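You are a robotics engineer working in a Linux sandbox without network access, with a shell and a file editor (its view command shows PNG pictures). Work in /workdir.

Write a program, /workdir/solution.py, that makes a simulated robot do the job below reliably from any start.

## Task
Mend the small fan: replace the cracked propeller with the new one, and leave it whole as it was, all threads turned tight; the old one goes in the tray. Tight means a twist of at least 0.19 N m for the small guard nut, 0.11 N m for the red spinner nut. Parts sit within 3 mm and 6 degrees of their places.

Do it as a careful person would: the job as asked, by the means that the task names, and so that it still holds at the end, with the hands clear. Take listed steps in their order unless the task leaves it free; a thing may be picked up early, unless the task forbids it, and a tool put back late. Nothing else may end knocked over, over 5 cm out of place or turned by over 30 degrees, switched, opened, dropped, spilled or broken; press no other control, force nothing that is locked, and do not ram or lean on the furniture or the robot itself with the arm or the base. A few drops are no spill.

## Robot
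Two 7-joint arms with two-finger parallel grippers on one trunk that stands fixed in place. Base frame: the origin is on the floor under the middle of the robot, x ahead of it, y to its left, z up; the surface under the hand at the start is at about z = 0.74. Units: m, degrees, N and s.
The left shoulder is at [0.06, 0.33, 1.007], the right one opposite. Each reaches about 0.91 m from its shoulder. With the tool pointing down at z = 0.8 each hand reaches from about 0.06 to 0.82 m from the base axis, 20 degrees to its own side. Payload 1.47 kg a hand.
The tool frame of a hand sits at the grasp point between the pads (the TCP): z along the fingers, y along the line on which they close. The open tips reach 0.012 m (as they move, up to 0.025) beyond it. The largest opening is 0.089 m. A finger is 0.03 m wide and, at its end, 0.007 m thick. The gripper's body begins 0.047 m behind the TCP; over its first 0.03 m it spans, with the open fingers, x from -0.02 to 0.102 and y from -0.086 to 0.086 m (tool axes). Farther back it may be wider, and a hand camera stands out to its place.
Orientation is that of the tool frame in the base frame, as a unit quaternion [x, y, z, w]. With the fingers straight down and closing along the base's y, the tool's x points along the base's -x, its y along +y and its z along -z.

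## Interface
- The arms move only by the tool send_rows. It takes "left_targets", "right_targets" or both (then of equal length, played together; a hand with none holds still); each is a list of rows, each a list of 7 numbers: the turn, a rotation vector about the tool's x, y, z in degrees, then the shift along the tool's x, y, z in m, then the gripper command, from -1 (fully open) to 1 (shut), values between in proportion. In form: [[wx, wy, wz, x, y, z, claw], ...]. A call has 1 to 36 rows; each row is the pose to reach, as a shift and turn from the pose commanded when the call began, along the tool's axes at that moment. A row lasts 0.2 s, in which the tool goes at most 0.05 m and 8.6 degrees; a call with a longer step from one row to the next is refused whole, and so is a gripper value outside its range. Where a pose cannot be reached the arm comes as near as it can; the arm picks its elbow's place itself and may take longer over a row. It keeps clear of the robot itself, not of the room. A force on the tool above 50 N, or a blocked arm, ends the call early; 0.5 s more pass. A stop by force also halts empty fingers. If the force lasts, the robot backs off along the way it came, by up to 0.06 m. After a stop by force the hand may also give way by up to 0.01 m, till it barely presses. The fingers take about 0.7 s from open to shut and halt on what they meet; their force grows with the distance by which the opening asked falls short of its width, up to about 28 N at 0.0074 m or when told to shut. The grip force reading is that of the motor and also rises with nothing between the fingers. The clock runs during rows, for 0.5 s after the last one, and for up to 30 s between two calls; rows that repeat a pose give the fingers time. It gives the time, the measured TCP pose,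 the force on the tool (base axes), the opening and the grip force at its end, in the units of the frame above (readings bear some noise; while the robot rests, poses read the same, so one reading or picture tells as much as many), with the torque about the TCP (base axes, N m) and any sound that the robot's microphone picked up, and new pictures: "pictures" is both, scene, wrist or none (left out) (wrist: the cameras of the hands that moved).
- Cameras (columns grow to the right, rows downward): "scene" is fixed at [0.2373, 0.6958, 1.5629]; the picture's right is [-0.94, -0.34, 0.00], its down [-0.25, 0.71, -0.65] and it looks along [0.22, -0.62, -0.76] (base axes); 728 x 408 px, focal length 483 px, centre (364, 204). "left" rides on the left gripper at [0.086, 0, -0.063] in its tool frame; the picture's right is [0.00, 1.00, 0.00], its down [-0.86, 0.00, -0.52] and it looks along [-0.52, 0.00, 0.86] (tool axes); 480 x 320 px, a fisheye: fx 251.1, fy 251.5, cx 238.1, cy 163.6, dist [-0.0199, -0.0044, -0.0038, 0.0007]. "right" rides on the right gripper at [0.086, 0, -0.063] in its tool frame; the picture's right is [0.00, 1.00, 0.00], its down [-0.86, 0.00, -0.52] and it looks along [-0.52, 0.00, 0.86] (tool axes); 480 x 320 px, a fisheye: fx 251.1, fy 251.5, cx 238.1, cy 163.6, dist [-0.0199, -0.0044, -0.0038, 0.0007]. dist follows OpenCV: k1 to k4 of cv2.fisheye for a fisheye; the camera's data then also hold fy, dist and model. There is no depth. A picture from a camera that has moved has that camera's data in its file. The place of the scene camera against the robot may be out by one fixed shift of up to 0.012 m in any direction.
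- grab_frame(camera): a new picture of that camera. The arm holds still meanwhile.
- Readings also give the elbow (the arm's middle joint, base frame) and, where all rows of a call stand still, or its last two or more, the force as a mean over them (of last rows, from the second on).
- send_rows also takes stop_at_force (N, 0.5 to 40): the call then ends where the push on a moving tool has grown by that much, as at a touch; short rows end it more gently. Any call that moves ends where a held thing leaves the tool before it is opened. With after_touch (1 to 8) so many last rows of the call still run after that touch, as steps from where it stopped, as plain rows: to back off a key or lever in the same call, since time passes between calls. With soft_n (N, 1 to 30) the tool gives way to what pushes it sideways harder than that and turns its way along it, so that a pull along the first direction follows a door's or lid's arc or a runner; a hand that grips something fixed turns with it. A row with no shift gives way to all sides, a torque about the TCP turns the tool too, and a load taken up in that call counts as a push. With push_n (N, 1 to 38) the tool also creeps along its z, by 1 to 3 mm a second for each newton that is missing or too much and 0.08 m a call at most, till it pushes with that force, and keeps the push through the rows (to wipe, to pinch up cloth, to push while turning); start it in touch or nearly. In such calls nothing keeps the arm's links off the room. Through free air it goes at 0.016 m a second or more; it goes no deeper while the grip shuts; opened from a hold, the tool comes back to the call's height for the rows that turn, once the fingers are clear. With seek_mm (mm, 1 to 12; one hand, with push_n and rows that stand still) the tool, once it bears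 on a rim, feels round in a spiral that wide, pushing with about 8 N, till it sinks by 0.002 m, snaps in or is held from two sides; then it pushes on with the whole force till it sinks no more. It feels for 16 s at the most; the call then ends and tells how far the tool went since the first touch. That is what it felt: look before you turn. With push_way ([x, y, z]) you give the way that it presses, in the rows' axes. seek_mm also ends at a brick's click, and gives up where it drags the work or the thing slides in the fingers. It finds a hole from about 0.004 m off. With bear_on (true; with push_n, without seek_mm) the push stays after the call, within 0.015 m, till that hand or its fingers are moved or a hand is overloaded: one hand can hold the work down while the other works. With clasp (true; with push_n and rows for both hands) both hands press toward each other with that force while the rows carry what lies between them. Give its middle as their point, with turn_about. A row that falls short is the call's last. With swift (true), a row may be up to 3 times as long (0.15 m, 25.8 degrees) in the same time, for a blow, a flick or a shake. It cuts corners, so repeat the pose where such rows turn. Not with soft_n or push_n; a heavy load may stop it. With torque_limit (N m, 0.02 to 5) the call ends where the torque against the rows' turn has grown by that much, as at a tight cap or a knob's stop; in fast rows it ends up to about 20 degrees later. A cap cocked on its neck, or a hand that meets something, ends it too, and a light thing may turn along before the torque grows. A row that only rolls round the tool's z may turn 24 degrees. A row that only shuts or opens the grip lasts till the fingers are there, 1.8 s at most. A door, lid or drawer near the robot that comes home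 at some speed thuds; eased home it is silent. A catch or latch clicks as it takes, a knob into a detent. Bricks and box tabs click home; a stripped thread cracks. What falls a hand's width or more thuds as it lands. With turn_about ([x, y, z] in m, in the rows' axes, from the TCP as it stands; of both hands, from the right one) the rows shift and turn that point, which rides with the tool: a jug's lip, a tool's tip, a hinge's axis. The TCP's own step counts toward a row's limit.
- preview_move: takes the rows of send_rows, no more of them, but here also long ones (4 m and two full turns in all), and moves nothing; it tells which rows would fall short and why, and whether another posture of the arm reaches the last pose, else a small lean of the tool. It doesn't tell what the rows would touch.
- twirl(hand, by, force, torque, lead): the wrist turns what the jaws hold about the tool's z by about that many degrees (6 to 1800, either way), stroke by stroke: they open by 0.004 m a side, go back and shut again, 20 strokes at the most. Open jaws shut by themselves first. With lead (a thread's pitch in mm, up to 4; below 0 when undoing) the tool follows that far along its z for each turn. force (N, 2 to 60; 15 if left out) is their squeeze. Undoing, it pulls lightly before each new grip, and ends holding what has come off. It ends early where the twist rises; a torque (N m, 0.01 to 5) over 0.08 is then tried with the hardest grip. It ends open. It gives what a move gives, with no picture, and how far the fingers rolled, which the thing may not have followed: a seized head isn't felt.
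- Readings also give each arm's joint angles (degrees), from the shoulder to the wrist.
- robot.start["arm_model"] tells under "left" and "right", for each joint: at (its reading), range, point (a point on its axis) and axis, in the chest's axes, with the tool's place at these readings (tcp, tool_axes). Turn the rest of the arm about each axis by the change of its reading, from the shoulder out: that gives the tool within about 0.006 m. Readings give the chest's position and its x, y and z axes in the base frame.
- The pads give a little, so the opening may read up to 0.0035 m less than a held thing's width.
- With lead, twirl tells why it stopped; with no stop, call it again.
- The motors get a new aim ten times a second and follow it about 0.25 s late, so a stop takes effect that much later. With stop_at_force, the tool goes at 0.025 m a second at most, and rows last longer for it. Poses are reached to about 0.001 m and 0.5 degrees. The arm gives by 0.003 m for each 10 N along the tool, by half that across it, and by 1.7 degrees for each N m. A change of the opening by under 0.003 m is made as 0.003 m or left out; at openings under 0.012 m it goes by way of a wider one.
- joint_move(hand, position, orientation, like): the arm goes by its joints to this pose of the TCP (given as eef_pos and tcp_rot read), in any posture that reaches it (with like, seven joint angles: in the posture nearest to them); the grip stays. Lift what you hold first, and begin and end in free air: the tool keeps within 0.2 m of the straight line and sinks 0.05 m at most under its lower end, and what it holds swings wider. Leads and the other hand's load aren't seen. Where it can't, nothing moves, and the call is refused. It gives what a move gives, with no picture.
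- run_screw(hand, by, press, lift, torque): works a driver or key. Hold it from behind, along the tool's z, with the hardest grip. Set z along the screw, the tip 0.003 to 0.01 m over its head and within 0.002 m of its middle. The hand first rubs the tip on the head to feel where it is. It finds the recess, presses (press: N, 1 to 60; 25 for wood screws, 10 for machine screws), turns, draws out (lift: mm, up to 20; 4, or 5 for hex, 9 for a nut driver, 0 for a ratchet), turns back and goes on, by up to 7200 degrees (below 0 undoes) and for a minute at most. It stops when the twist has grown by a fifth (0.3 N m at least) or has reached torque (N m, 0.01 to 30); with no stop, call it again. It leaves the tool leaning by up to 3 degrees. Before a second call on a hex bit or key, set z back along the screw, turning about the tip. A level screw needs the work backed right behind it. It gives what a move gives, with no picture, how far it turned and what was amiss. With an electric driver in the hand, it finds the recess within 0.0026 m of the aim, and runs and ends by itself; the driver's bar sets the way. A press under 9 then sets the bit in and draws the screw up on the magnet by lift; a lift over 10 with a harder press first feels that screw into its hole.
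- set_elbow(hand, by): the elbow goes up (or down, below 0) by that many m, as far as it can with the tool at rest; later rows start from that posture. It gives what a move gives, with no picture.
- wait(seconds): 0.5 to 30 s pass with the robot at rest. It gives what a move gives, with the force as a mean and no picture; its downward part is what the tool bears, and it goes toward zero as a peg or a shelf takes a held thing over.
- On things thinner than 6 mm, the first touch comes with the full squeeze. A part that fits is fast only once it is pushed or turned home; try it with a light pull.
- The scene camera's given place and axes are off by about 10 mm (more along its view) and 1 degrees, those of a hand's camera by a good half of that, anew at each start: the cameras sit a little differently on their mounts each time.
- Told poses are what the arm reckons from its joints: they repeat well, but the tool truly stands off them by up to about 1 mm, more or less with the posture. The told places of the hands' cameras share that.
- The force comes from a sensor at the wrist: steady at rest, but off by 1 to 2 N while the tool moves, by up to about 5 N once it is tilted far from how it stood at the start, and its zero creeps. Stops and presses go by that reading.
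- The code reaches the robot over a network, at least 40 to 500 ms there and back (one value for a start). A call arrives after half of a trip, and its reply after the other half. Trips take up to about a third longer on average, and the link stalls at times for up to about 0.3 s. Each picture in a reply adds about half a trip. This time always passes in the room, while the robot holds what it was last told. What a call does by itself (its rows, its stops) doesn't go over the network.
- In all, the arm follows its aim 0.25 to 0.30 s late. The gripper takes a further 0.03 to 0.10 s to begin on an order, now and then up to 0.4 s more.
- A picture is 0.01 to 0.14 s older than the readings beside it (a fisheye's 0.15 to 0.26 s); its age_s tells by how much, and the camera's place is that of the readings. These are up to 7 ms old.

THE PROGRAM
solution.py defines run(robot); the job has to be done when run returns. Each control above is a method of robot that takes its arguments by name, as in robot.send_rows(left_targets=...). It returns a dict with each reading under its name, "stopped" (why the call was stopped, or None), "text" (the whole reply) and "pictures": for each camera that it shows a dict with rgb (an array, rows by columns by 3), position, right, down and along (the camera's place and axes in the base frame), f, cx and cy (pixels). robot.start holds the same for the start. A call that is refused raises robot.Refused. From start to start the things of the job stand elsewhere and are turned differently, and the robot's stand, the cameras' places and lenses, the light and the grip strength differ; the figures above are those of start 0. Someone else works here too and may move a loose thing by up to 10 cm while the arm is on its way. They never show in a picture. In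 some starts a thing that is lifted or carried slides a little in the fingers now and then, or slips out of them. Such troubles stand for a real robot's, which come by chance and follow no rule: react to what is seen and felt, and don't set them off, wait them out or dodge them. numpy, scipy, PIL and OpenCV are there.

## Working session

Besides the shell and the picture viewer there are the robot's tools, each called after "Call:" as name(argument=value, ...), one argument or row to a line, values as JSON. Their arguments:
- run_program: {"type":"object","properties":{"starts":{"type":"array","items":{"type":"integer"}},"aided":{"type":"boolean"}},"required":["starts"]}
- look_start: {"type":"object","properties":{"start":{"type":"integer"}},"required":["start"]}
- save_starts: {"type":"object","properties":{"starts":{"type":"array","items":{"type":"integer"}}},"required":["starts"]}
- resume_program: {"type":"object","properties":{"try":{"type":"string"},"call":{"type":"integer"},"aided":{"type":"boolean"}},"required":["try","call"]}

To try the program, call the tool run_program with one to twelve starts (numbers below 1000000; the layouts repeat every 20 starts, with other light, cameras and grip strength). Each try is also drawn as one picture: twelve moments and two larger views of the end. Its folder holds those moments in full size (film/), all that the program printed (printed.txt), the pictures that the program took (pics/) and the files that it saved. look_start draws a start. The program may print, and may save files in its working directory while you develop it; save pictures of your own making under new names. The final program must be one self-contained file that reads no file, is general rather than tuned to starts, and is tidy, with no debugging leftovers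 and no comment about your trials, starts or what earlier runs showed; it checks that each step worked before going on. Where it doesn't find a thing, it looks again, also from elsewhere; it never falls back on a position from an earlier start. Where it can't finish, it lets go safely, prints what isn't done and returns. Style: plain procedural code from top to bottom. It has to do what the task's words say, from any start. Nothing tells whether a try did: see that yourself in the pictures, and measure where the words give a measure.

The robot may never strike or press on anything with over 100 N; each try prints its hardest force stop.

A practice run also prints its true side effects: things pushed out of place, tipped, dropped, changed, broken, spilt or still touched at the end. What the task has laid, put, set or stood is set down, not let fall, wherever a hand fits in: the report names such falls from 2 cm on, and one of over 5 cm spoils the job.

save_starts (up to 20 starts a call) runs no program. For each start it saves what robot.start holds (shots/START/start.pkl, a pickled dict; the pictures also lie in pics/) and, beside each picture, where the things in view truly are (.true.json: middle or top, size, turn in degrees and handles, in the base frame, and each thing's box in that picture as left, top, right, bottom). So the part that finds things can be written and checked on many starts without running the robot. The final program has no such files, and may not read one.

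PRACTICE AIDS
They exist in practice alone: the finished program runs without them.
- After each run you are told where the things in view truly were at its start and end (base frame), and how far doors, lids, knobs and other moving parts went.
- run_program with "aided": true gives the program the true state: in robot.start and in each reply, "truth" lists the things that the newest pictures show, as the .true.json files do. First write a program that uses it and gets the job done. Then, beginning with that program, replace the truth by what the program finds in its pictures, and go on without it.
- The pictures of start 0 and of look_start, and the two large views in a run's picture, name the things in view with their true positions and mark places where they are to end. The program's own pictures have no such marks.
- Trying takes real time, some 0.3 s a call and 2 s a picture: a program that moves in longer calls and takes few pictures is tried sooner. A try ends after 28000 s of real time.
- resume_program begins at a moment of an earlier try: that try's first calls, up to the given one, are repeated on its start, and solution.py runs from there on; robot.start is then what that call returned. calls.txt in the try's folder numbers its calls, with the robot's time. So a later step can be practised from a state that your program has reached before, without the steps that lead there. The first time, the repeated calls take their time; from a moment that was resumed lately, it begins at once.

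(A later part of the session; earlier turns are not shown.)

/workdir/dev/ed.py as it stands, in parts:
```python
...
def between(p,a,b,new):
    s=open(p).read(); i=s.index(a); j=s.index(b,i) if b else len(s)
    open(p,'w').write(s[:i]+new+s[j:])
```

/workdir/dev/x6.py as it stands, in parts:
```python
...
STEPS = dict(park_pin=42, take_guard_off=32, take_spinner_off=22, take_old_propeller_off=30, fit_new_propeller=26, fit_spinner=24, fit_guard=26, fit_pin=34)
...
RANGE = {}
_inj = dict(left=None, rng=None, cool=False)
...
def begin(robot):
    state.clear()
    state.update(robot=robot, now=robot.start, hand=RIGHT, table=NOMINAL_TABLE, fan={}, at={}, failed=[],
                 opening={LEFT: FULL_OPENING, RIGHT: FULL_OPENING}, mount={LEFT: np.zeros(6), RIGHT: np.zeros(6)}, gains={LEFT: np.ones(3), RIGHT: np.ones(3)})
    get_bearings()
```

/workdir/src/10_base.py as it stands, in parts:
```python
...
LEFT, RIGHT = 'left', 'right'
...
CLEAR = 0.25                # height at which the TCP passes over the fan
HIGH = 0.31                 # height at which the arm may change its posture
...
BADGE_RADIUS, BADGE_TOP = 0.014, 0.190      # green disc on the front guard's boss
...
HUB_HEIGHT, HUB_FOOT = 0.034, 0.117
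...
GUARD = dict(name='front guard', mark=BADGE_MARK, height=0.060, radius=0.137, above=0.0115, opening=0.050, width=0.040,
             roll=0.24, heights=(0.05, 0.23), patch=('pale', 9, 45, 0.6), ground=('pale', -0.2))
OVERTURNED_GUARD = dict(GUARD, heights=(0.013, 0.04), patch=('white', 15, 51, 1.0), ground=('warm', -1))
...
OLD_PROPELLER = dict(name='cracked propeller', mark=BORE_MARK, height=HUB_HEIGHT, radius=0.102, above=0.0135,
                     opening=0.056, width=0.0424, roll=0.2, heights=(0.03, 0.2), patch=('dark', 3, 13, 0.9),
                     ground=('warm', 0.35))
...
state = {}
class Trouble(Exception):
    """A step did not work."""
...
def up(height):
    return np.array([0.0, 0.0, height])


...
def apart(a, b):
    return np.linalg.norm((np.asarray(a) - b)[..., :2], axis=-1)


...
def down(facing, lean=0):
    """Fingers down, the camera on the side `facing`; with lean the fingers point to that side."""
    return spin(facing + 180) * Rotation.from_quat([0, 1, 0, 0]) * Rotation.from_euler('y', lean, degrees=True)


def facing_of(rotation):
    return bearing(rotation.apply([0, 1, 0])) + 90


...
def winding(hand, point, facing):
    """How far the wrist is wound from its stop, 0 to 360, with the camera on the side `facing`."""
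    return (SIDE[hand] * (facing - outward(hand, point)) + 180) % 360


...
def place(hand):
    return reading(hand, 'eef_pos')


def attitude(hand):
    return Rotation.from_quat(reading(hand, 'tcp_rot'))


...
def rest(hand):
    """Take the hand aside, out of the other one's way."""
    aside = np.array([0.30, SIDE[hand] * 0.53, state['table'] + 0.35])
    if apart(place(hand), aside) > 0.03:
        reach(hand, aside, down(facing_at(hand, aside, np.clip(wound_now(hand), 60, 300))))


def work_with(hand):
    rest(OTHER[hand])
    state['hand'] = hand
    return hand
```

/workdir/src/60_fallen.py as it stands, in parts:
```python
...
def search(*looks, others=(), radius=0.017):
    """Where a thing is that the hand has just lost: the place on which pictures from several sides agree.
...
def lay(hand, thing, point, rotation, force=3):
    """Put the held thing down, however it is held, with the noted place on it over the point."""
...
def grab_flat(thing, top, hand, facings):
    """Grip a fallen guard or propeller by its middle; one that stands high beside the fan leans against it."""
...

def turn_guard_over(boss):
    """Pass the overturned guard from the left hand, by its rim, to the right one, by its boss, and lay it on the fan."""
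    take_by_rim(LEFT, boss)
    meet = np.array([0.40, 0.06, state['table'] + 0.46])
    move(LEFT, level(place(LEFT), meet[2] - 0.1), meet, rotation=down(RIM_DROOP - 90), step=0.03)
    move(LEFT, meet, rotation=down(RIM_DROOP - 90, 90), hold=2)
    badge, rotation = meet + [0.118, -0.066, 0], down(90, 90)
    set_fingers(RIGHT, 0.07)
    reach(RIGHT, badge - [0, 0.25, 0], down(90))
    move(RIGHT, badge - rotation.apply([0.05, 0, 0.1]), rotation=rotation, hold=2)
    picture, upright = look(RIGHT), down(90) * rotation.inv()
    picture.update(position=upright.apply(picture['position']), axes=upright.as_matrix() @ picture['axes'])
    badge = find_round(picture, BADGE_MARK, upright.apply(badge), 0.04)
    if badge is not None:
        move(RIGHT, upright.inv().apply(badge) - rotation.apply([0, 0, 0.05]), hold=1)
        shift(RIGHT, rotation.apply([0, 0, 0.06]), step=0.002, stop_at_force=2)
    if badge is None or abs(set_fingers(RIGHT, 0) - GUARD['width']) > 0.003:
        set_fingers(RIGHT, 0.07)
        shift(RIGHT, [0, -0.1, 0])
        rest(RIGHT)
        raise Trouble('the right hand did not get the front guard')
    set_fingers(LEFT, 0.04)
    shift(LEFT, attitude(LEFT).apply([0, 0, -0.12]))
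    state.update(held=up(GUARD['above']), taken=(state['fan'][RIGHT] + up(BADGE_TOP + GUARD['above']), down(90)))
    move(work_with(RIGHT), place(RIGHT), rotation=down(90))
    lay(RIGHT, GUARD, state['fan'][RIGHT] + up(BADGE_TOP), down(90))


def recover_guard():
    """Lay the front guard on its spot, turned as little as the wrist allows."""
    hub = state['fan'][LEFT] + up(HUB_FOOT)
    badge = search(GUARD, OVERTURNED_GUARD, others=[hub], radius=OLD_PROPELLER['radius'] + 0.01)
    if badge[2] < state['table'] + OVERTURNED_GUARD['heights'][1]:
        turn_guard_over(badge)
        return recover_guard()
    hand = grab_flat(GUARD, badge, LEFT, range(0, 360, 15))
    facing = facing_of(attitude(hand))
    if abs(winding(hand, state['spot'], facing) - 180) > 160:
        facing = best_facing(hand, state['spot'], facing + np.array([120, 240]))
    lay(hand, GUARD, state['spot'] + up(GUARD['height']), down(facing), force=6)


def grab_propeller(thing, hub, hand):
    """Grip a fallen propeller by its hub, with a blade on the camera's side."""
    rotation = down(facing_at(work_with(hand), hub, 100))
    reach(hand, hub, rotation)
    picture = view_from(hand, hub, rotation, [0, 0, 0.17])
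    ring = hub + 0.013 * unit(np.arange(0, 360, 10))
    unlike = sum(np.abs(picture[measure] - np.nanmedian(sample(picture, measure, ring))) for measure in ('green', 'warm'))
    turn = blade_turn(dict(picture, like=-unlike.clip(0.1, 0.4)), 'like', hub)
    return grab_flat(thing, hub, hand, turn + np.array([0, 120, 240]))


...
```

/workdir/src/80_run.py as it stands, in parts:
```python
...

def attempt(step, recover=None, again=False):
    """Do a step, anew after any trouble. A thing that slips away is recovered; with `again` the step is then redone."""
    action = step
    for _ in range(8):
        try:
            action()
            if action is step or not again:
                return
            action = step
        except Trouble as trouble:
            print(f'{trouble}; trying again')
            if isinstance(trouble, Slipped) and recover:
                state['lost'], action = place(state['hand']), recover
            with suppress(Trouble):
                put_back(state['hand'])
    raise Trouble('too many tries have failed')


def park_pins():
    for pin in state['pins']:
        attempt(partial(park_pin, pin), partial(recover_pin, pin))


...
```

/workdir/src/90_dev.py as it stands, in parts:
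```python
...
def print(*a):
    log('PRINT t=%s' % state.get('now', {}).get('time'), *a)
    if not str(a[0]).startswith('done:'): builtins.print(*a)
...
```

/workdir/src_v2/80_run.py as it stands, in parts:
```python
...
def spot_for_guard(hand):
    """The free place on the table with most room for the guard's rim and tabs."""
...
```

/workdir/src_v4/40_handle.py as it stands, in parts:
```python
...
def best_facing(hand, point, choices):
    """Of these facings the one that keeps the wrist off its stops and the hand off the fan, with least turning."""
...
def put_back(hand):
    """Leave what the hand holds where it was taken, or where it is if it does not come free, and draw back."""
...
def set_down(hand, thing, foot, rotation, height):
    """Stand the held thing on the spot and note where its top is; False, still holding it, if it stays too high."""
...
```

```bash
cd /workdir; grep -vE "views_round|survey" runs/030_start72/log.txt | sed 's/recover_guard\///g; s/turn_guard_over/tgo/' | cut -c1-175 | head -60
```

```text
#1 t225.3 L search/work_with/rest/reach/move  p [0.5221, 0.1515, 1.0486] fac -60.0 tilt 0.2 F [0.2, 0.0, -0.1] Tz 0.0 w 0.05 J 23 3 -2 -39 
#2 t228.2 L search/work_with/rest/reach joint_move p [0.3006, 0.5297, 1.0891] fac 1.0 tilt 0.0 F [0.3, 0.0, -0.2] Tz 0.01 w 0.05 J -38 -32 -1 -38 
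#6 t235.1 R search/work_with/rest/reach joint_move p [0.3011, -0.5296, 1.0889] fac -41.2 tilt 0.3 F [-0.2, -0.4, 0.6] Tz 0.01 w 0.0884 J -39 -31 0 1 
PRINT t=261.2 done: search front guard 1.0516999959945679 [0.6511, 0.2619, 0.7616]
#20 t262.7 L tgo/take_by_rim/set_fingers  p [0.4647, 0.2558, 1.049] fac 118.8 tilt 0.2 F [0.4, 0.1, -0.1] Tz 0.0 w 0.0548 J 6 -13 3 128 
#21 t267.7 L tgo/take_by_rim/reach joint_move p [0.5343, 0.2622, 1.0483] fac -90.2 tilt 0.1 F [0.1, 0.4, 0.2] Tz 0.0 w 0.0548 J 14 0 -5 -82 
#22 t269.3 L tgo/take_by_rim/move  p [0.5349, 0.2614, 0.8566] fac -89.7 tilt 0.2 F [0.2, 0.0, -0.2] Tz 0.01 w 0.0548 J 7 10 0 -81 
#23 t273.1 L tgo/take_by_rim/lower/shift  p [0.5335, 0.2621, 0.8111] fac -89.6 tilt 0.2 F [0.2, 0.2, -0.1] Tz 0.01 w 0.0548 J 7 15 0 -81 
#24 t274.2 L tgo/take_by_rim/lower/shift  p [0.5342, 0.2617, 0.8057] fac -89.6 tilt 0.2 F [0.4, 0.2, 0.0] Tz 0.01 w 0.0548 J 7 15 0 -81 
#25 t275.4 L tgo/take_by_rim/set_fingers  p [0.536, 0.2612, 0.8091] fac -89.8 tilt 1.1 F [-0.6, -0.4, 4.3] Tz -0.05 w 0.008 J 7 15 0 -81 
#26 t278.0 L tgo/take_by_rim/shift  p [0.5047, 0.2617, 0.8664] fac -89.8 tilt 0.3 F [0.3, 0.3, -1.6] Tz 0.0 w 0.0056 J 7 4 0 -81 
#27 t282.1 L tgo/move  p [0.3987, 0.0601, 1.1984] fac -76.1 tilt 0.5 F [0.3, 0.0, -1.6] Tz -0.01 w 0.0056 J 19 -3 18 -38 
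#28 t285.5 L tgo/move  p [0.4, 0.06, 1.1983] fac -76.2 tilt 89.6 F [-3.0, 1.5, -2.6] Tz 0.39 w 0.0056 J 36 -38 -16 -113 
#29 t287.4 R tgo/set_fingers  p [0.3, -0.5302, 1.089] fac -41.2 tilt 0.1 F [-0.1, -0.6, 0.4] Tz 0.01 w 0.0696 J -39 -32 0 1 
#30 t290.6 R tgo/reach joint_move p [0.5175, -0.2567, 1.1988] fac 90.0 tilt 0.3 F [-0.2, -0.6, 0.4] Tz 0.0 w 0.0696 J 5 3 4 -80 
#31 t295.0 R tgo/move  p [0.5186, -0.1046, 1.1488] fac 90.2 tilt 90.1 F [-0.1, -0.9, 0.4] Tz -0.02 w 0.0696 J 0 1 -2 -121 
#32 pic p008 right tgo/look
#33 t296.4 R tgo/move  p [0.513, -0.0563, 1.1947] fac 90.1 tilt 90.1 F [-0.2, -0.9, 0.3] Tz -0.03 w 0.0696 J 3 -1 0 -115 
#34 t303.1 R tgo/shift  p [0.5135, -0.0001, 1.1946] fac 90.2 tilt 90.1 F [-0.1, -1.2, 0.2] Tz -0.03 w 0.0696 J 7 0 4 -115 ['stopped in row 30 (right hand): TOUCH']
#35 t304.9 R tgo/set_fingers  p [0.5152, -0.0035, 1.1948] fac 89.8 tilt 90.1 F [1.6, -4.2, 0.4] Tz 0.12 w 0.0396 J 7 0 4 -115 
#36 t306.1 L tgo/set_fingers  p [0.4005, 0.0607, 1.1986] fac -76.0 tilt 89.6 F [-2.9, 1.2, -1.4] Tz 0.37 w 0.04 J 36 -38 -16 -113 
#37 t309.1 L tgo/shift  p [0.3707, 0.1774, 1.1993] fac -76.0 tilt 89.6 F [-2.9, 1.6, -1.5] Tz 0.35 w 0.04 J 25 -51 -29 -104 
#38 t311.6 L tgo/work_with/rest/reach joint_move p [0.3001, 0.5308, 1.0888] fac -10.1 tilt 0.2 F [0.4, -0.1, 0.2] Tz 0.01 w 0.04 J -38 -31 -1 -49 
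#39 t314.8 R tgo/move  p [0.5132, -0.0007, 1.1945] fac 89.9 tilt 3.9 F [0.1, -0.6, 0.3] Tz 0.01 w 0.0396 J 29 24 12 -51 
TRUTH lay_right [([0.524, 0.001, 1.153], 2)]
#40 t315.8 R tgo/lay/lay/move  p [0.513, -0.0006, 1.1946] fac 89.9 tilt 3.9 F [0.0, -0.8, 0.6] Tz 0.01 w 0.0396 J 28 24 12 -51 
#41 t317.6 R tgo/lay/lay/travel/move  p [0.5547, -0.0192, 1.0437] fac 90.0 tilt 0.5 F [0.0, -0.4, -0.1] Tz 0.01 w 0.0396 J 23 21 11 -55 
#42 t319.6 R tgo/lay/lay/travel/move  p [0.5543, -0.0195, 1.0116] fac 90.0 tilt 0.3 F [-0.1, -0.7, 0.3] Tz 0.0 w 0.0396 J 23 22 11 -55 
#43 t324.9 R tgo/lay/lay/touch/shift  p [0.5544, -0.0198, 0.9501] fac 90.0 tilt 0.5 F [0.1, -0.7, 0.3] Tz 0.0 w 0.0392 J 23 23 11 -54 ['stopped in row 23 (right hand): TOUCH']
#44 t326.7 R tgo/lay/lay/let_go/set_fingers  p [0.5543, -0.0195, 0.9494] fac 90.0 tilt 0.2 F [0.0, -0.7, 0.5] Tz 0.01 w 0.0528 J 22 23 11 -54 
#45 t328.4 R tgo/lay/lay/let_go/shift  p [0.5538, -0.0192, 1.0098] fac 90.0 tilt 0.2 F [-0.1, -0.5, 0.2] Tz 0.0 w 0.0528 J 23 22 11 -55 
TRUTH laid_right [([0.564, -0.02, 0.907], 0)]
PRINT t=358.0 done: search front guard 0.9549999833106995 [0.5511, -0.0195, 0.9336]
PRINT t=358.0 done: grab -0.0001 left -30.0 [0.0, 0.0, -1.0]
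#63 t360.8 R grab_flat/grab/work_with/rest/reach joint_move p [0.2996, -0.5307, 1.0883] fac -159.7 tilt 0.1 F [0.1, -0.6, 0.4] Tz 0.01 w 0.0888 J -39 -31 0 119 
#64 t362.0 L grab_flat/grab/set_fingers  p [0.3003, 0.5303, 1.0887] fac -10.2 tilt 0.2 F [0.7, 0.1, -0.4] Tz 0.02 w 0.066 J -38 -31 -1 -49 
#65 t365.1 L grab_flat/grab/reach joint_move p [0.5513, -0.0181, 1.0483] fac -30.0 tilt 0.3 F [0.7, 0.2, -0.3] Tz 0.0 w 0.066 J 35 26 0 5 
#66 t366.9 L grab_flat/grab/move  p [0.5506, -0.0209, 1.0957] fac -30.1 tilt 0.3 F [0.6, 0.1, -0.1] Tz 0.0 w 0.066 J 36 29 0 5 
#67 t370.9 L grab_flat/grab/shift  p [0.552, -0.0194, 1.0151] fac -30.0 tilt 0.3 F [0.3, 0.4, -0.1] Tz 0.01 w 0.066 J 35 26 0 5 
#68 t376.4 L grab_flat/grab/shift  p [0.5508, -0.0195, 0.9452] fac -30.0 tilt 0.3 F [0.5, 0.3, -0.3] Tz 0.02 w 0.066 J 35 26 0 5 
#69 t377.2 L grab_flat/grab/shift  p [0.5504, -0.0194, 0.9462] fac -30.0 tilt 0.3 F [0.4, 0.2, -0.2] Tz 0.01 w 0.066 J 35 26 0 5 
#70 t379.0 L grab_flat/grab/set_fingers  p [0.551, -0.0196, 0.948] fac -30.0 tilt 0.5 F [-0.1, 0.9, 3.0] Tz 0.01 w 0.0396 J 35 26 0 5 
#71 t381.6 L grab_flat/grab/lift/shift  p [0.5508, -0.0193, 1.0159] fac -30.0 tilt 0.4 F [0.3, 0.2, -1.6] Tz 0.0 w 0.0396 J 35 25 0 5 
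TRUTH lay_left [([0.564, -0.02, 0.975], 0)]
#72 t382.6 L lay/lay/move  p [0.5508, -0.0193, 1.0164] fac -30.0 tilt 0.4 F [0.4, 0.0, -1.6] Tz 0.01 w 0.0396 J 35 25 0 5 
#73 t386.8 L lay/lay/travel/move  p [0.4855, 0.4807, 1.0434] fac -30.1 tilt 0.1 F [1.2, -0.1, -1.7] Tz 0.02 w 0.0396 J 6 -6 -24 -47 
#74 t388.9 L lay/lay/travel/move  p [0.4844, 0.4804, 0.8838] fac -30.1 tilt 0.1 F [0.2, -0.2, -1.6] Tz 0.01 w 0.0396 J 4 2 -24 -50 
#75 t395.0 L lay/lay/touch/shift  p [0.4844, 0.4798, 0.8112] fac -30.1 tilt 0.1 F [-0.6, -0.2, 1.7] Tz -0.03 w 0.0396 J 7 12 -27 -56 ['stopped in row 28 (left hand): TOUCH']
#76 t396.0 L lay/lay/let_go/set_fingers  p [0.4843, 0.4797, 0.8112] fac -30.1 tilt 0.1 F [0.6, -0.1, -0.4] Tz 0.01 w 0.054 J 7 12 -27 -56 
#77 t397.7 L lay/lay/let_go/shift  p [0.4839, 0.4805, 0.8711] fac -30.1 tilt 0.2 F [0.8, 0.1, -0.4] Tz 0.0 w 0.054 J 8 4 -28 -51 
TRUTH laid_left [([0.497, 0.479, 0.77], 0)]
#82 t405.3 L fit_guard/locate_guard/sight/view_from/travel/move  p [0.4905, 0.4696, 0.989] fac -60.0 tilt 0.1 F [0.6, -0.1, -0.3] Tz 0.01 w 0.0888 J -7 -4 -10 -77 
#83 t406.7 L fit_guard/locate_guard/sight/view_from/travel/move  p [0.4914, 0.4705, 0.9379] fac -59.8 tilt 0.1 F [0.8, 0.0, -0.3] Tz 0.01 w 0.0888 J -7 -1 -10 -77 
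#84 pic p017 left fit_guard/locate_guard/sight/view_from/look
#85 t408.1 L fit_guard/pick/set_fingers  p [0.4915, 0.4705, 0.9381] fac -59.8 tilt 0.1 F [0.7, -0.2, -0.1] Tz 0.01 w 0.05 J -7 -1 -10 -77 
#86 t409.3 L fit_guard/pick/reach/move  p [0.4914, 0.4704, 1.0481] fac -59.8 tilt 0.2 F [0.7, 0.1, -0.4] Tz 0.0 w 0.05 J -7 -5 -10 -77 
#87 t410.4 L fit_guard/pick/reach joint_move p [0.4883, 0.4786, 1.0491] fac -50.1 tilt 0.1 F [0.3, -0.2, -0.3] Tz 0.01 w 0.05 J -17 -5 -1 -69 
#88 t411.4 L fit_guard/pick/sight/view_from/travel/move  p [0.4743, 0.4948, 0.9889] fac -49.5 tilt 0.0 F [0.7, -0.1, -0.2] Tz 0.01 w 0.05 J -18 -5 -3 -70 
#89 t413.3 L fit_guard/pick/sight/view_from/travel/move  p [0.4751, 0.4942, 0.8577] fac -49.5 tilt 0.1 F [0.4, -0.1, -0.2] Tz 0.01 w 0.05 J -18 4 -3 -71 
#90 pic p018 left fit_guard/pick/sight/view_from/look
```

Call:
resume_program(
  try="027_start67",
  call=148,
  aided=true,
)

```text
start 67: the program ran to its end; ended at 525 s after 153 calls; force stops 0; side effects: none; picture: runs/031_start67/film.png
truly, at the start (base frame, m): new propeller middle [0.532, 0.327, 0.757], turned -2.0 degrees; small front guard middle [0.615, 0.03, 0.9], turned -90.0 degrees; small rear guard middle [0.615, 0.03, 0.855], turned -90.0 degrees; small guard nut middle [0.605, 0.03, 0.842], turned -90.0 degrees; red spinner nut middle [0.605, 0.03, 0.9], turned -90.0 degrees; black guard pin middle [0.732, 0.03, 0.876], turned -90.0 degrees; black guard pin middle [0.541, 0.14, 0.876], turned -90.0 degrees; black guard pin middle [0.542, -0.08, 0.876], turned -90.0 degrees; cracked propeller middle [0.605, 0.02, 0.874], turned -90.0 degrees; guard scrap top [0.666, -0.316, 0.744], turned -116.0 degrees
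truly, at the end (base frame, m): new propeller middle [0.508, 0.334, 0.757], turned -35.0 degrees; small front guard middle [0.614, 0.03, 0.9], turned -90.0 degrees; small rear guard middle [0.615, 0.03, 0.855], turned -90.0 degrees; small guard nut middle [0.605, 0.03, 0.842], turned -90.0 degrees; red spinner nut middle [0.605, 0.03, 0.9], turned -90.0 degrees; black guard pin middle [0.444, -0.153, 0.757], turned 180.0 degrees; black guard pin middle [0.444, -0.186, 0.757], turned -120.0 degrees; black guard pin middle [0.445, -0.217, 0.757], turned -58.0 degrees; cracked propeller middle [0.605, 0.02, 0.874], turned -90.0 degrees; guard scrap top [0.666, -0.316, 0.744], turned -116.0 degrees; leaflet middle [0.902, 0.113, 0.873], turned -88.0 degrees; tray middle [0.666, -0.316, 0.755], turned -116.0 degrees
the fingers came down on the front guard; trying again
```

Call:
resume_program(
  try="027_start73",
  call=427,
  aided=true,
)

```text
start 73: the program ran to its end; ended at 1028 s after 221 calls; force stops 0; side effects: none; picture: runs/032_start73/film.png
truly, at the start (base frame, m): new propeller middle [0.473, 0.413, 0.757], turned 91.0 degrees; small front guard middle [0.515, -0.02, 0.9], turned -90.0 degrees; small rear guard middle [0.515, -0.02, 0.855], turned -90.0 degrees; small guard nut middle [0.505, -0.02, 0.842], turned -90.0 degrees; red spinner nut middle [0.505, -0.02, 0.9], turned -90.0 degrees; black guard pin middle [0.632, -0.02, 0.876], turned -90.0 degrees; black guard pin middle [0.441, 0.09, 0.876], turned -90.0 degrees; black guard pin middle [0.442, -0.13, 0.876], turned -90.0 degrees; cracked propeller middle [0.505, -0.03, 0.874], turned -90.0 degrees; guard scrap top [0.669, -0.301, 0.744], turned -94.0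 degrees
truly, at the end (base frame, m): new propeller middle [0.463, 0.423, 0.759], turned 108.0 degrees; small front guard middle [0.446, 0.486, 0.781], turned -45.0 degrees; small rear guard middle [0.515, -0.02, 0.855], turned -90.0 degrees; small guard nut middle [0.505, -0.02, 0.842], turned -90.0 degrees; red spinner nut middle [0.505, -0.02, 0.9], turned -90.0 degrees; black guard pin middle [0.345, -0.202, 0.757], turned -180.0 degrees; black guard pin middle [0.346, -0.235, 0.757], turned -121.0 degrees; black guard pin middle [0.346, -0.267, 0.757], turned -60.0 degrees; cracked propeller middle [0.505, -0.03, 0.874], turned -89.0 degrees; guard scrap top [0.669, -0.301, 0.744], turned -94.0 degrees; rubber cord bush middle [0.435, 0.67, 0.755], turned -90.0 degrees; yellow cross screwdriver middle [0.569, 0.675, 0.848], turned 83.0 degrees; red fibre washer middle [0.36, 0.73, 0.751], turned -90.0 degrees; grey pivot cap middle [0.435, 0.74, 0.747], turned -90.0 degrees; pointer dial middle [0.515, 0.74, 0.751], turned -60.0 degrees; black capacitor middle [0.445, 0.825, 0.755], turned -96.0 degrees
the fingers came down on the front guard; trying again
the fingers came down on the front guard; trying again
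the fingers came down on the front guard; trying again
the fingers came down on the front guard; trying again
the fingers came down on the front guard; trying again
the fingers came down on the front guard; trying again
the fingers came down on the front guard; trying again
the fingers came down on the front guard; trying again
CRASH Trouble('too many tries have failed')
```

```bash
cd /workdir; for r in runs/031* runs/032*; do echo $r; grep -E "PRINT|TRUTH|take_by_rim/(set|shift)|over/(shift|set_fingers)" $r/log.txt | sed 's/recover_guard\///g; s/turn_guard_over/tgo/' | cut -c1-150; done
```

```text
runs/031_start67
PRINT t=282.8 done: search front guard 0.9715999960899353 [0.63, 0.3673, 0.7567]
#20 t284.5 L tgo/take_by_rim/set_fingers  p [0.5456, 0.298, 1.0486] fac 127.0 tilt 0.1 F [0.2, 0.5, 0.0] Tz 0.03 w 0.0548 J 4 1 0 130 
#25 t297.8 L tgo/take_by_rim/set_fingers  p [0.5141, 0.3675, 0.8095] fac -89.5 tilt 1.2 F [-0.5, 0.7, 4.2] Tz 0.07 w 0.0088 J 2 11 -6 -95 
#26 t300.5 L tgo/take_by_rim/shift  p [0.4838, 0.3675, 0.867] fac -89.6 tilt 0.3 F [0.3, 0.4, -1.6] Tz 0.03 w 0.0068 J 2 0 -7 -94 
#29 t309.8 R tgo/set_fingers  p [0.2997, -0.5307, 1.0889] fac -45.6 tilt 0.1 F [-0.1, 0.2, -0.3] Tz 0.01 w 0.0695 J -38 -32 -1 6 
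#34 t324.4 R tgo/shift  p [0.5135, -0.0011, 1.2014] fac 89.9 tilt 90.1 F [3.8, -1.3, -0.1] Tz 0.58 w 0.0695 J 3 0 8 -114 ['stopped in row 30 (right ha
#35 t326.2 R tgo/set_fingers  p [0.5147, -0.0046, 1.2012] fac 89.7 tilt 90.1 F [4.9, -4.0, 0.0] Tz 0.65 w 0.0396 J 3 0 8 -114 
#36 t327.3 L tgo/set_fingers  p [0.3998, 0.0606, 1.199] fac -75.5 tilt 90.0 F [0.3, -0.4, -0.5] Tz -0.02 w 0.04 J 33 -38 -14 -114 
#37 t330.4 L tgo/shift  p [0.37, 0.1766, 1.1986] fac -75.3 tilt 90.0 F [0.6, -0.6, -0.6] Tz -0.06 w 0.04 J 23 -50 -27 -104 
TRUTH lay_right [([0.525, -0.002, 1.16], 4)]
TRUTH laid_right [([0.615, 0.027, 0.907], 0)]
PRINT t=384.1 done: search front guard 1.0463999509811401 [0.6043, 0.0295, 0.9387]
PRINT t=384.1 done: grab -0.0 left -30.0 [0.0, 0.0, -1.0]
TRUTH lay_left [([0.615, 0.027, 0.977], 0)]
TRUTH laid_left [([0.544, 0.526, 0.774], 2)]
PRINT t=445.1 the fingers came down on the front guard; trying again
PRINT t=493.9 done: guard proud by 0.0053
PRINT t=524.8 done: guard proud by 0.0001
runs/032_start73
PRINT t=712.4 done: search front guard 1.190999984741211 [0.5464, 0.2887, 0.7572]
#22 t713.9 L tgo/take_by_rim/set_fingers  p [0.4952, 0.2274, 1.0487] fac 116.7 tilt 0.3 F [0.0, -0.2, -0.4] Tz 0.0 w 0.0548 J 7 -6 5 129 
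#27 t726.4 L tgo/take_by_rim/set_fingers  p [0.4304, 0.2889, 0.808] fac -89.6 tilt 0.4 F [0.4, 0.9, 1.2] Tz 0.07 w 0.0096 J 8 -1 -1 -83 
#28 t729.0 L tgo/take_by_rim/shift  p [0.3997, 0.2882, 0.8672] fac -89.8 tilt 0.5 F [0.2, 0.3, -1.7] Tz -0.01 w 0.0072 J 8 -15 -1 -82 
#31 t737.4 R tgo/set_fingers  p [0.2999, -0.5297, 1.0893] fac 80.2 tilt 0.2 F [-0.5, 1.2, -0.2] Tz 0.01 w 0.07 J -37 -32 -1 -118 
#36 t751.5 R tgo/shift  p [0.516, -0.0094, 1.1973] fac 89.8 tilt 90.1 F [-1.4, -1.1, -1.7] Tz -0.16 w 0.07 J 6 0 4 -114 ['stopped in row 26 (right han
#37 t753.4 R tgo/set_fingers  p [0.5177, -0.0127, 1.1969] fac 89.5 tilt 90.0 F [0.1, -3.9, -0.9] Tz -0.07 w 0.04 J 6 0 4 -115 
#38 t754.5 L tgo/set_fingers  p [0.4, 0.06, 1.1994] fac -75.5 tilt 90.0 F [-1.6, -0.1, -1.0] Tz 0.13 w 0.0404 J 31 -37 -12 -113 
#39 t757.5 L tgo/shift  p [0.3699, 0.177, 1.1991] fac -75.5 tilt 90.0 F [-1.5, -0.3, -1.1] Tz 0.12 w 0.0404 J 21 -49 -26 -105 
TRUTH lay_right [([0.524, -0.002, 1.156], 3)]
TRUTH laid_right [([0.512, -0.012, 0.903], 2)]
PRINT t=809.1 done: search front guard 0.9829000234603882 [0.5058, -0.0194, 0.9342]
PRINT t=809.1 done: grab -0.0001 left -45.0 [0.0, 0.0, -1.0]
TRUTH lay_left [([0.513, -0.012, 0.973], 2)]
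TRUTH laid_left [([0.444, 0.486, 0.781], 6)]
PRINT t=868.1 the fingers came down on the front guard; trying again
PRINT t=890.6 the fingers came down on the front guard; trying again
PRINT t=913.2 the fingers came down on the front guard; trying again
PRINT t=935.6 the fingers came down on the front guard; trying again
PRINT t=958.1 the fingers came down on the front guard; trying again
PRINT t=980.6 the fingers came down on the front guard; trying again
PRINT t=1002.9 the fingers came down on the front guard; trying again
PRINT t=1025.4 the fingers came down on the front guard; trying again
```

```bash
cd /workdir; python - <<'E'
import sys; sys.path.insert(0,'dev')
from ed import *
between('src/60_fallen.py','def recover_guard','def grab_propeller','''def recover_guard():
    """Lay the front guard on its spot, by way of the fan if it is overturned or the spot is no longer free."""
    fan = state['fan'][LEFT]
    for _ in range(3):
        badge = search(GUARD, OVERTURNED_GUARD, others=[fan + up(HUB_FOOT)], radius=OLD_PROPELLER['radius'] + 0.01)
        if badge[2] < fan[2] + OVERTURNED_GUARD['heights'][1]:
            turn_guard_over(badge)
            continue
        if apart(badge, fan) < 0.03:
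            state['spot'] = spot_for_guard(work_with(LEFT))
        hand = grab_flat(GUARD, badge, LEFT, range(0, 360, 15))
        facing = facing_of(attitude(hand))
        if abs(winding(hand, state['spot'], facing) - 180) > 160:
            facing = best_facing(hand, state['spot'], facing + np.array([120, 240]))
        if set_down(hand, GUARD, state['spot'], down(facing), HIGH):
            return
        lay(hand, GUARD, fan + up(BADGE_TOP), down(best_facing(hand, fan + up(CLEAR), facing + np.array([0, 120, 240]))))
    raise Trouble('there is no room for the front guard')


''')
between('src/80_run.py','def attempt(','def park_pins','''def attempt(step, recover=None, again=False):
    """Do a step, anew after any trouble.

    A thing that slips away, or is missed time after time, is recovered; with `again` the step is then redone.
    """
    action = step
    for number in range(10):
        try:
            action()
            if action is step or not again:
                return
            action = step
        except Trouble as trouble:
            print(f'{trouble}; trying again')
            if recover and (isinstance(trouble, Slipped) or (action is step and number >= 2)):
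                state['lost'], action = place(state['hand']), recover
            with suppress(Trouble):
                put_back(state['hand'])
    raise Trouble('too many tries have failed')


''')
s=open('dev/x6.py').read()
open('dev/x7.py','w').write(s+'''
CHANCE = dict.fromkeys(STEPS, 0); CHANCE.update(take_guard_off=1, fit_guard=1)
RANGE.update(take_guard_off=(8, 13), fit_guard=(18, 28))
def experiment(robot):
    begin(robot); park_pins()
    for i in range(2):
        attempt(take_guard_off, recover_guard)
        _inj['cool'] = False
        attempt(fit_guard, recover_guard, again=True)
    rest(LEFT)
''')
E
grep -n "fit_guard" runs/028_start111/log.txt | grep -E "lift|carry" | cut -c1-130; dev/build.sh dev x7
```

```text
294:#292 t839.6 L fit_guard/lift/shift  p [0.6379, 0.5993, 0.8507] fac -60.4 tilt 0.5 F [0.8, 0.6, -2.1] Tz 0.0 w 0.0395 J -26 39 
295:#293 t844.7 L fit_guard/seat_guard/carry/travel/move  p [0.5643, 0.1393, 1.0064] fac -59.7 tilt 0.3 F [1.4, 0.7, -1.7] Tz -0.0
296:#294 t845.9 L fit_guard/seat_guard/carry/travel/move  p [0.555, 0.0808, 1.007] fac -59.8 tilt 0.3 F [0.7, 0.4, -1.6] Tz -0.01 
297:#295 t847.4 L fit_guard/seat_guard/carry/travel/move  p [0.5561, 0.0811, 0.9664] fac -59.8 tilt 0.4 F [1.0, 0.4, -1.9] Tz 0.0 
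1787 solution.py
```

Call:
run_program(
  starts=[109,112,113,114,115,116],
  aided=true,
)

```text
start 109: the program ran to its end; ended at 1086 s after 492 calls; force stops 0; side effects: none; picture: runs/033_start109/film.png
truly, at the start (base frame, m): new propeller middle [0.377, 0.289, 0.757], turned 108.0 degrees; small front guard middle [0.465, -0.07, 0.9], turned -90.0 degrees; small rear guard middle [0.465, -0.07, 0.855], turned -90.0 degrees; red spinner nut middle [0.455, -0.07, 0.9], turned -90.0 degrees; black guard pin middle [0.582, -0.07, 0.876], turned -90.0 degrees; black guard pin middle [0.391, 0.04, 0.876], turned -90.0 degrees; black guard pin middle [0.392, -0.18, 0.876], turned -90.0 degrees; cracked propeller middle [0.455, -0.08, 0.874], turned -90.0 degrees; guard scrap top [0.526, -0.342, 0.744], turned -58.0 degrees
truly, at the end (base frame, m): new propeller middle [0.377, 0.289, 0.757], turned 108.0 degrees; small front guard middle [0.487, 0.493, 0.807], turned -5.0 degrees; small rear guard middle [0.465, -0.07, 0.855], turned -90.0 degrees; small guard nut middle [0.455, -0.07, 0.842], turned -90.0 degrees; red spinner nut middle [0.455, -0.07, 0.9], turned -90.0 degrees; black guard pin middle [0.296, -0.252, 0.757], turned -180.0 degrees; black guard pin middle [0.295, -0.286, 0.757], turned -120.0 degrees; black guard pin middle [0.295, -0.317, 0.757], turned -60.0 degrees; cracked propeller middle [0.455, -0.08, 0.874], turned -90.0 degrees; guard scrap top [0.526, -0.342, 0.744], turned -58.0 degrees; yellow cross screwdriver middle [0.523, 0.628, 0.848], turned 127.0 degrees; rubber cord bush middle [0.385, 0.62, 0.755], turned -90.0 degrees; pointer dial middle [0.465, 0.69, 0.751], turned -60.0 degrees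; pole clamp knob middle [0.555, 0.716, 0.769], turned -90.0 degrees; grey pivot cap middle [0.385, 0.69, 0.747], turned -90.0 degrees; red fibre washer middle [0.31, 0.68, 0.751], turned -90.0 degrees
the held thing slipped out; trying again
the held thing slipped out; trying again
the held thing slipped out; trying again
the held thing slipped out; trying again
the held thing slipped out; trying again
the held thing slipped out; trying again
the held thing slipped out; trying again
the fingers did not get the fallen front guard; trying again
there is no room for the front guard; trying again
the held thing slipped out; trying again
CRASH Trouble('too many tries have failed')

start 112: the program ran to its end; ended at 793 s after 395 calls; force stops 0; side effects: none; picture: runs/033_start112/film.png
truly, at the start (base frame, m): new propeller middle [0.543, 0.301, 0.757], turned -147.0 degrees; small front guard middle [0.565, -0.02, 0.9], turned -90.0 degrees; small rear guard middle [0.565, -0.02, 0.855], turned -90.0 degrees; small guard nut middle [0.555, -0.02, 0.842], turned -90.0 degrees; red spinner nut middle [0.555, -0.02, 0.9], turned -90.0 degrees; black guard pin middle [0.682, -0.02, 0.876], turned -90.0 degrees; black guard pin middle [0.491, 0.09, 0.876], turned -90.0 degrees; black guard pin middle [0.491, -0.13, 0.876], turned -90.0 degrees; cracked propeller middle [0.555, -0.03, 0.874], turned -90.0 degrees; guard scrap top [0.601, -0.266, 0.744], turned -62.0 degrees
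truly, at the end (base frame, m): new propeller middle [0.543, 0.301, 0.757], turned -147.0 degrees; small front guard middle [0.585, 0.093, 0.85], turned -84.0 degrees; small rear guard middle [0.565, -0.02, 0.855], turned -90.0 degrees; small guard nut middle [0.555, -0.02, 0.842], turned -90.0 degrees; red spinner nut middle [0.555, -0.02, 0.9], turned -90.0 degrees; black guard pin middle [0.394, -0.204, 0.757], turned -180.0 degrees; black guard pin middle [0.395, -0.236, 0.757], turned -121.0 degrees; black guard pin middle [0.395, -0.267, 0.757], turned -60.0 degrees; cracked propeller middle [0.555, -0.03, 0.874], turned -90.0 degrees; guard scrap top [0.601, -0.266, 0.744], turned -62.0 degrees; leaflet middle [0.867, 0.16, 0.873], turned -90.0 degrees
the held thing slipped out; trying again
the held thing slipped out; trying again
the held thing slipped out; trying again
the held thing slipped out; trying again
the fingers did not get the fallen front guard; trying again
the held thing slipped out; trying again
the held thing slipped out; trying again
the held thing slipped out; trying again
the fingers did not get the fallen front guard; trying again
the held thing slipped out; trying again
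CRASH Trouble('too many tries have failed')

start 113: the program ran to its end; ended at 1861 s after 1000 calls; force stops 0; side effects: none; picture: runs/033_start113/film.png
truly, at the start (base frame, m): new propeller middle [0.473, 0.413, 0.757], turned 91.0 degrees; small front guard middle [0.515, -0.02, 0.9], turned -90.0 degrees; small rear guard middle [0.515, -0.02, 0.855], turned -90.0 degrees; small guard nut middle [0.505, -0.02, 0.842], turned -90.0 degrees; red spinner nut middle [0.505, -0.02, 0.9], turned -90.0 degrees; black guard pin middle [0.632, -0.02, 0.876], turned -90.0 degrees; black guard pin middle [0.441, 0.09, 0.876], turned -90.0 degrees; black guard pin middle [0.441, -0.13, 0.876], turned -90.0 degrees; cracked propeller middle [0.505, -0.03, 0.874], turned -90.0 degrees; guard scrap top [0.668, -0.301, 0.744], turned -94.0 degrees
truly, at the end (base frame, m): new propeller middle [0.412, 0.466, 0.757], turned 110.0 degrees; small front guard middle [0.516, 0.242, 0.77], turned -179.0 degrees; small rear guard middle [0.515, -0.02, 0.855], turned -90.0 degrees; small guard nut middle [0.505, -0.02, 0.842], turned -90.0 degrees; red spinner nut middle [0.505, -0.02, 0.9], turned -90.0 degrees; black guard pin middle [0.345, -0.202, 0.757], turned -180.0 degrees; black guard pin middle [0.345, -0.235, 0.757], turned -121.0 degrees; black guard pin middle [0.345, -0.267, 0.757], turned -60.0 degrees; cracked propeller middle [0.505, -0.03, 0.874], turned -90.0 degrees; guard scrap top [0.668, -0.301, 0.744], turned -94.0 degrees; yellow cross screwdriver middle [0.569, 0.675, 0.848], turned 83.0 degrees; rubber cord bush middle [0.435, 0.67, 0.755], turned -90.0 degrees; red fibre washer middle [0.36, 0.73, 0.751], turned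 -90.0 degrees; tray middle [0.668, -0.301, 0.755], turned -94.0 degrees; grey pivot cap middle [0.435, 0.74, 0.747], turned -90.0 degrees
the held thing slipped out; trying again
the held thing slipped out; trying again
the held thing slipped out; trying again
the held thing slipped out; trying again
the held thing slipped out; trying again
the held thing slipped out; trying again
the held thing slipped out; trying again
the fingers did not get the fallen front guard; trying again
the fingers did not get the fallen front guard; trying again
the fingers did not get the fallen front guard; trying again
the fingers did not get the fallen front guard; trying again
not found; trying again
the fingers cannot get at the fallen front guard; trying again
not found; trying again
the fingers cannot get at the fallen front guard; trying again
the fingers cannot get at the fallen front guard; trying again
CRASH Trouble('too many tries have failed')

start 114: the program ran to its end; ended at 821 s after 443 calls; force stops 0; side effects: none; picture: runs/033_start114/film.png
truly, at the start (base frame, m): new propeller middle [0.447, 0.149, 0.757], turned 83.0 degrees; small front guard middle [0.465, -0.12, 0.9], turned -90.0 degrees; small rear guard middle [0.465, -0.12, 0.855], turned -90.0 degrees; small guard nut middle [0.455, -0.12, 0.842], turned -90.0 degrees; red spinner nut middle [0.455, -0.12, 0.9], turned -90.0 degrees; black guard pin middle [0.582, -0.12, 0.876], turned -90.0 degrees; black guard pin middle [0.392, -0.01, 0.876], turned -90.0 degrees; black guard pin middle [0.392, -0.23, 0.876], turned -90.0 degrees; cracked propeller middle [0.455, -0.13, 0.874], turned -90.0 degrees; guard scrap top [0.475, -0.499, 0.744], turned -72.0 degrees
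truly, at the end (base frame, m): new propeller middle [0.45, 0.137, 0.757], turned 68.0 degrees; small front guard middle [0.394, 0.392, 0.77], turned -84.0 degrees; small rear guard middle [0.465, -0.12, 0.855], turned -90.0 degrees; small guard nut middle [0.455, -0.12, 0.842], turned -90.0 degrees; red spinner nut middle [0.455, -0.12, 0.9], turned -90.0 degrees; black guard pin middle [0.294, -0.303, 0.757], turned -178.0 degrees; black guard pin middle [0.296, -0.335, 0.757], turned -119.0 degrees; black guard pin middle [0.296, -0.366, 0.757], turned -60.0 degrees; cracked propeller middle [0.455, -0.13, 0.874], turned -90.0 degrees; guard scrap top [0.475, -0.499, 0.744], turned -72.0 degrees; tray middle [0.475, -0.499, 0.755], turned -72.0 degrees; yellow cross screwdriver middle [0.519, 0.575, 0.848], turned 83.0 degrees
the held thing slipped out; trying again
the front guard slipped out; trying again
not found; trying again
not found; trying again
not found; trying again
not found; trying again
not found; trying again
not found; trying again
not found; trying again
not found; trying again
CRASH Trouble('too many tries have failed')

start 115: the program ran to its end; ended at 1160 s after 516 calls; force stops 0; side effects: none; picture: runs/033_start115/film.png
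truly, at the start (base frame, m): new propeller middle [0.687, 0.223, 0.757], turned -95.0 degrees; small front guard middle [0.615, 0.03, 0.9], turned -90.0 degrees; small rear guard middle [0.615, 0.03, 0.855], turned -90.0 degrees; small guard nut middle [0.605, 0.03, 0.842], turned -90.0 degrees; red spinner nut middle [0.605, 0.03, 0.9], turned -90.0 degrees; black guard pin middle [0.732, 0.03, 0.876], turned -90.0 degrees; black guard pin middle [0.541, 0.14, 0.876], turned -90.0 degrees; black guard pin middle [0.541, -0.08, 0.876], turned -90.0 degrees; cracked propeller middle [0.605, 0.02, 0.874], turned -90.0 degrees; guard scrap top [0.573, -0.282, 0.744], turned -105.0 degrees
truly, at the end (base frame, m): new propeller middle [0.716, 0.202, 0.757], turned -84.0 degrees; small front guard middle [0.6, 0.038, 0.9], turned 30.0 degrees; small rear guard middle [0.615, 0.03, 0.855], turned -90.0 degrees; red spinner nut middle [0.605, 0.03, 0.9], turned -90.0 degrees; black guard pin middle [0.444, -0.154, 0.757], turned -180.0 degrees; black guard pin middle [0.444, -0.186, 0.757], turned -121.0 degrees; black guard pin middle [0.445, -0.216, 0.757], turned -60.0 degrees; cracked propeller middle [0.605, 0.02, 0.874], turned -92.0 degrees; guard scrap top [0.575, -0.282, 0.744], turned -105.0 degrees; rubber cord bush middle [0.535, 0.72, 0.755], turned -90.0 degrees; red fibre washer middle [0.46, 0.78, 0.751], turned -90.0 degrees
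the held thing slipped out; trying again
the held thing slipped out; trying again
the held thing slipped out; trying again
the held thing slipped out; trying again
the held thing slipped out; trying again
the fingers did not get the fallen front guard; trying again

start 116: the program ran to its end; ended at 1832 s after 944 calls; force stops 0; side effects: none; picture: runs/033_start116/film.png
truly, at the start (base frame, m): new propeller middle [0.481, 0.244, 0.757], turned -68.0 degrees; small front guard middle [0.515, 0.03, 0.9], turned -90.0 degrees; small rear guard middle [0.515, 0.03, 0.855], turned -90.0 degrees; small guard nut middle [0.505, 0.03, 0.842], turned -90.0 degrees; red spinner nut middle [0.505, 0.03, 0.9], turned -90.0 degrees; black guard pin middle [0.632, 0.03, 0.876], turned -90.0 degrees; black guard pin middle [0.441, 0.14, 0.876], turned -90.0 degrees; black guard pin middle [0.441, -0.08, 0.876], turned -90.0 degrees; cracked propeller middle [0.505, 0.02, 0.874], turned -90.0 degrees; guard scrap top [0.568, -0.268, 0.744], turned -74.0 degrees
truly, at the end (base frame, m): new propeller middle [0.433, 0.267, 0.757], turned -15.0 degrees; small front guard middle [0.515, 0.03, 0.9], turned -90.0 degrees; small rear guard middle [0.515, 0.03, 0.855], turned -90.0 degrees; red spinner nut middle [0.505, 0.03, 0.9], turned -90.0 degrees; black guard pin middle [0.345, -0.153, 0.757], turned -179.0 degrees; black guard pin middle [0.379, -0.453, 0.748], turned -163.0 degrees; black guard pin middle [0.345, -0.216, 0.769], turned 10.0 degrees; cracked propeller middle [0.505, 0.02, 0.874], turned -90.0 degrees; guard scrap top [0.568, -0.268, 0.744], turned -74.0 degrees; yellow cross screwdriver middle [0.569, 0.725, 0.848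], turned 83.0 degrees; rubber cord bush middle [0.435, 0.72, 0.755], turned -90.0 degrees; red fibre washer middle [0.36, 0.78, 0.751], turned -90.0 degrees; grey pivot cap middle [0.435, 0.79, 0.747], turned -90.0 degrees
a pin does not stand in the block; trying again
a pin does not stand in the block; trying again
the held thing slipped out; trying again
the held thing slipped out; trying again
the held thing slipped out; trying again
the fingers did not get the fallen front guard; trying again
the held thing slipped out; trying again
the held thing slipped out; trying again
the held thing slipped out; trying again
the held thing slipped out; trying again
the held thing slipped out; trying again
the held thing slipped out; trying again
the held thing slipped out; trying again
the held thing slipped out; trying again
the held thing slipped out; trying again
```

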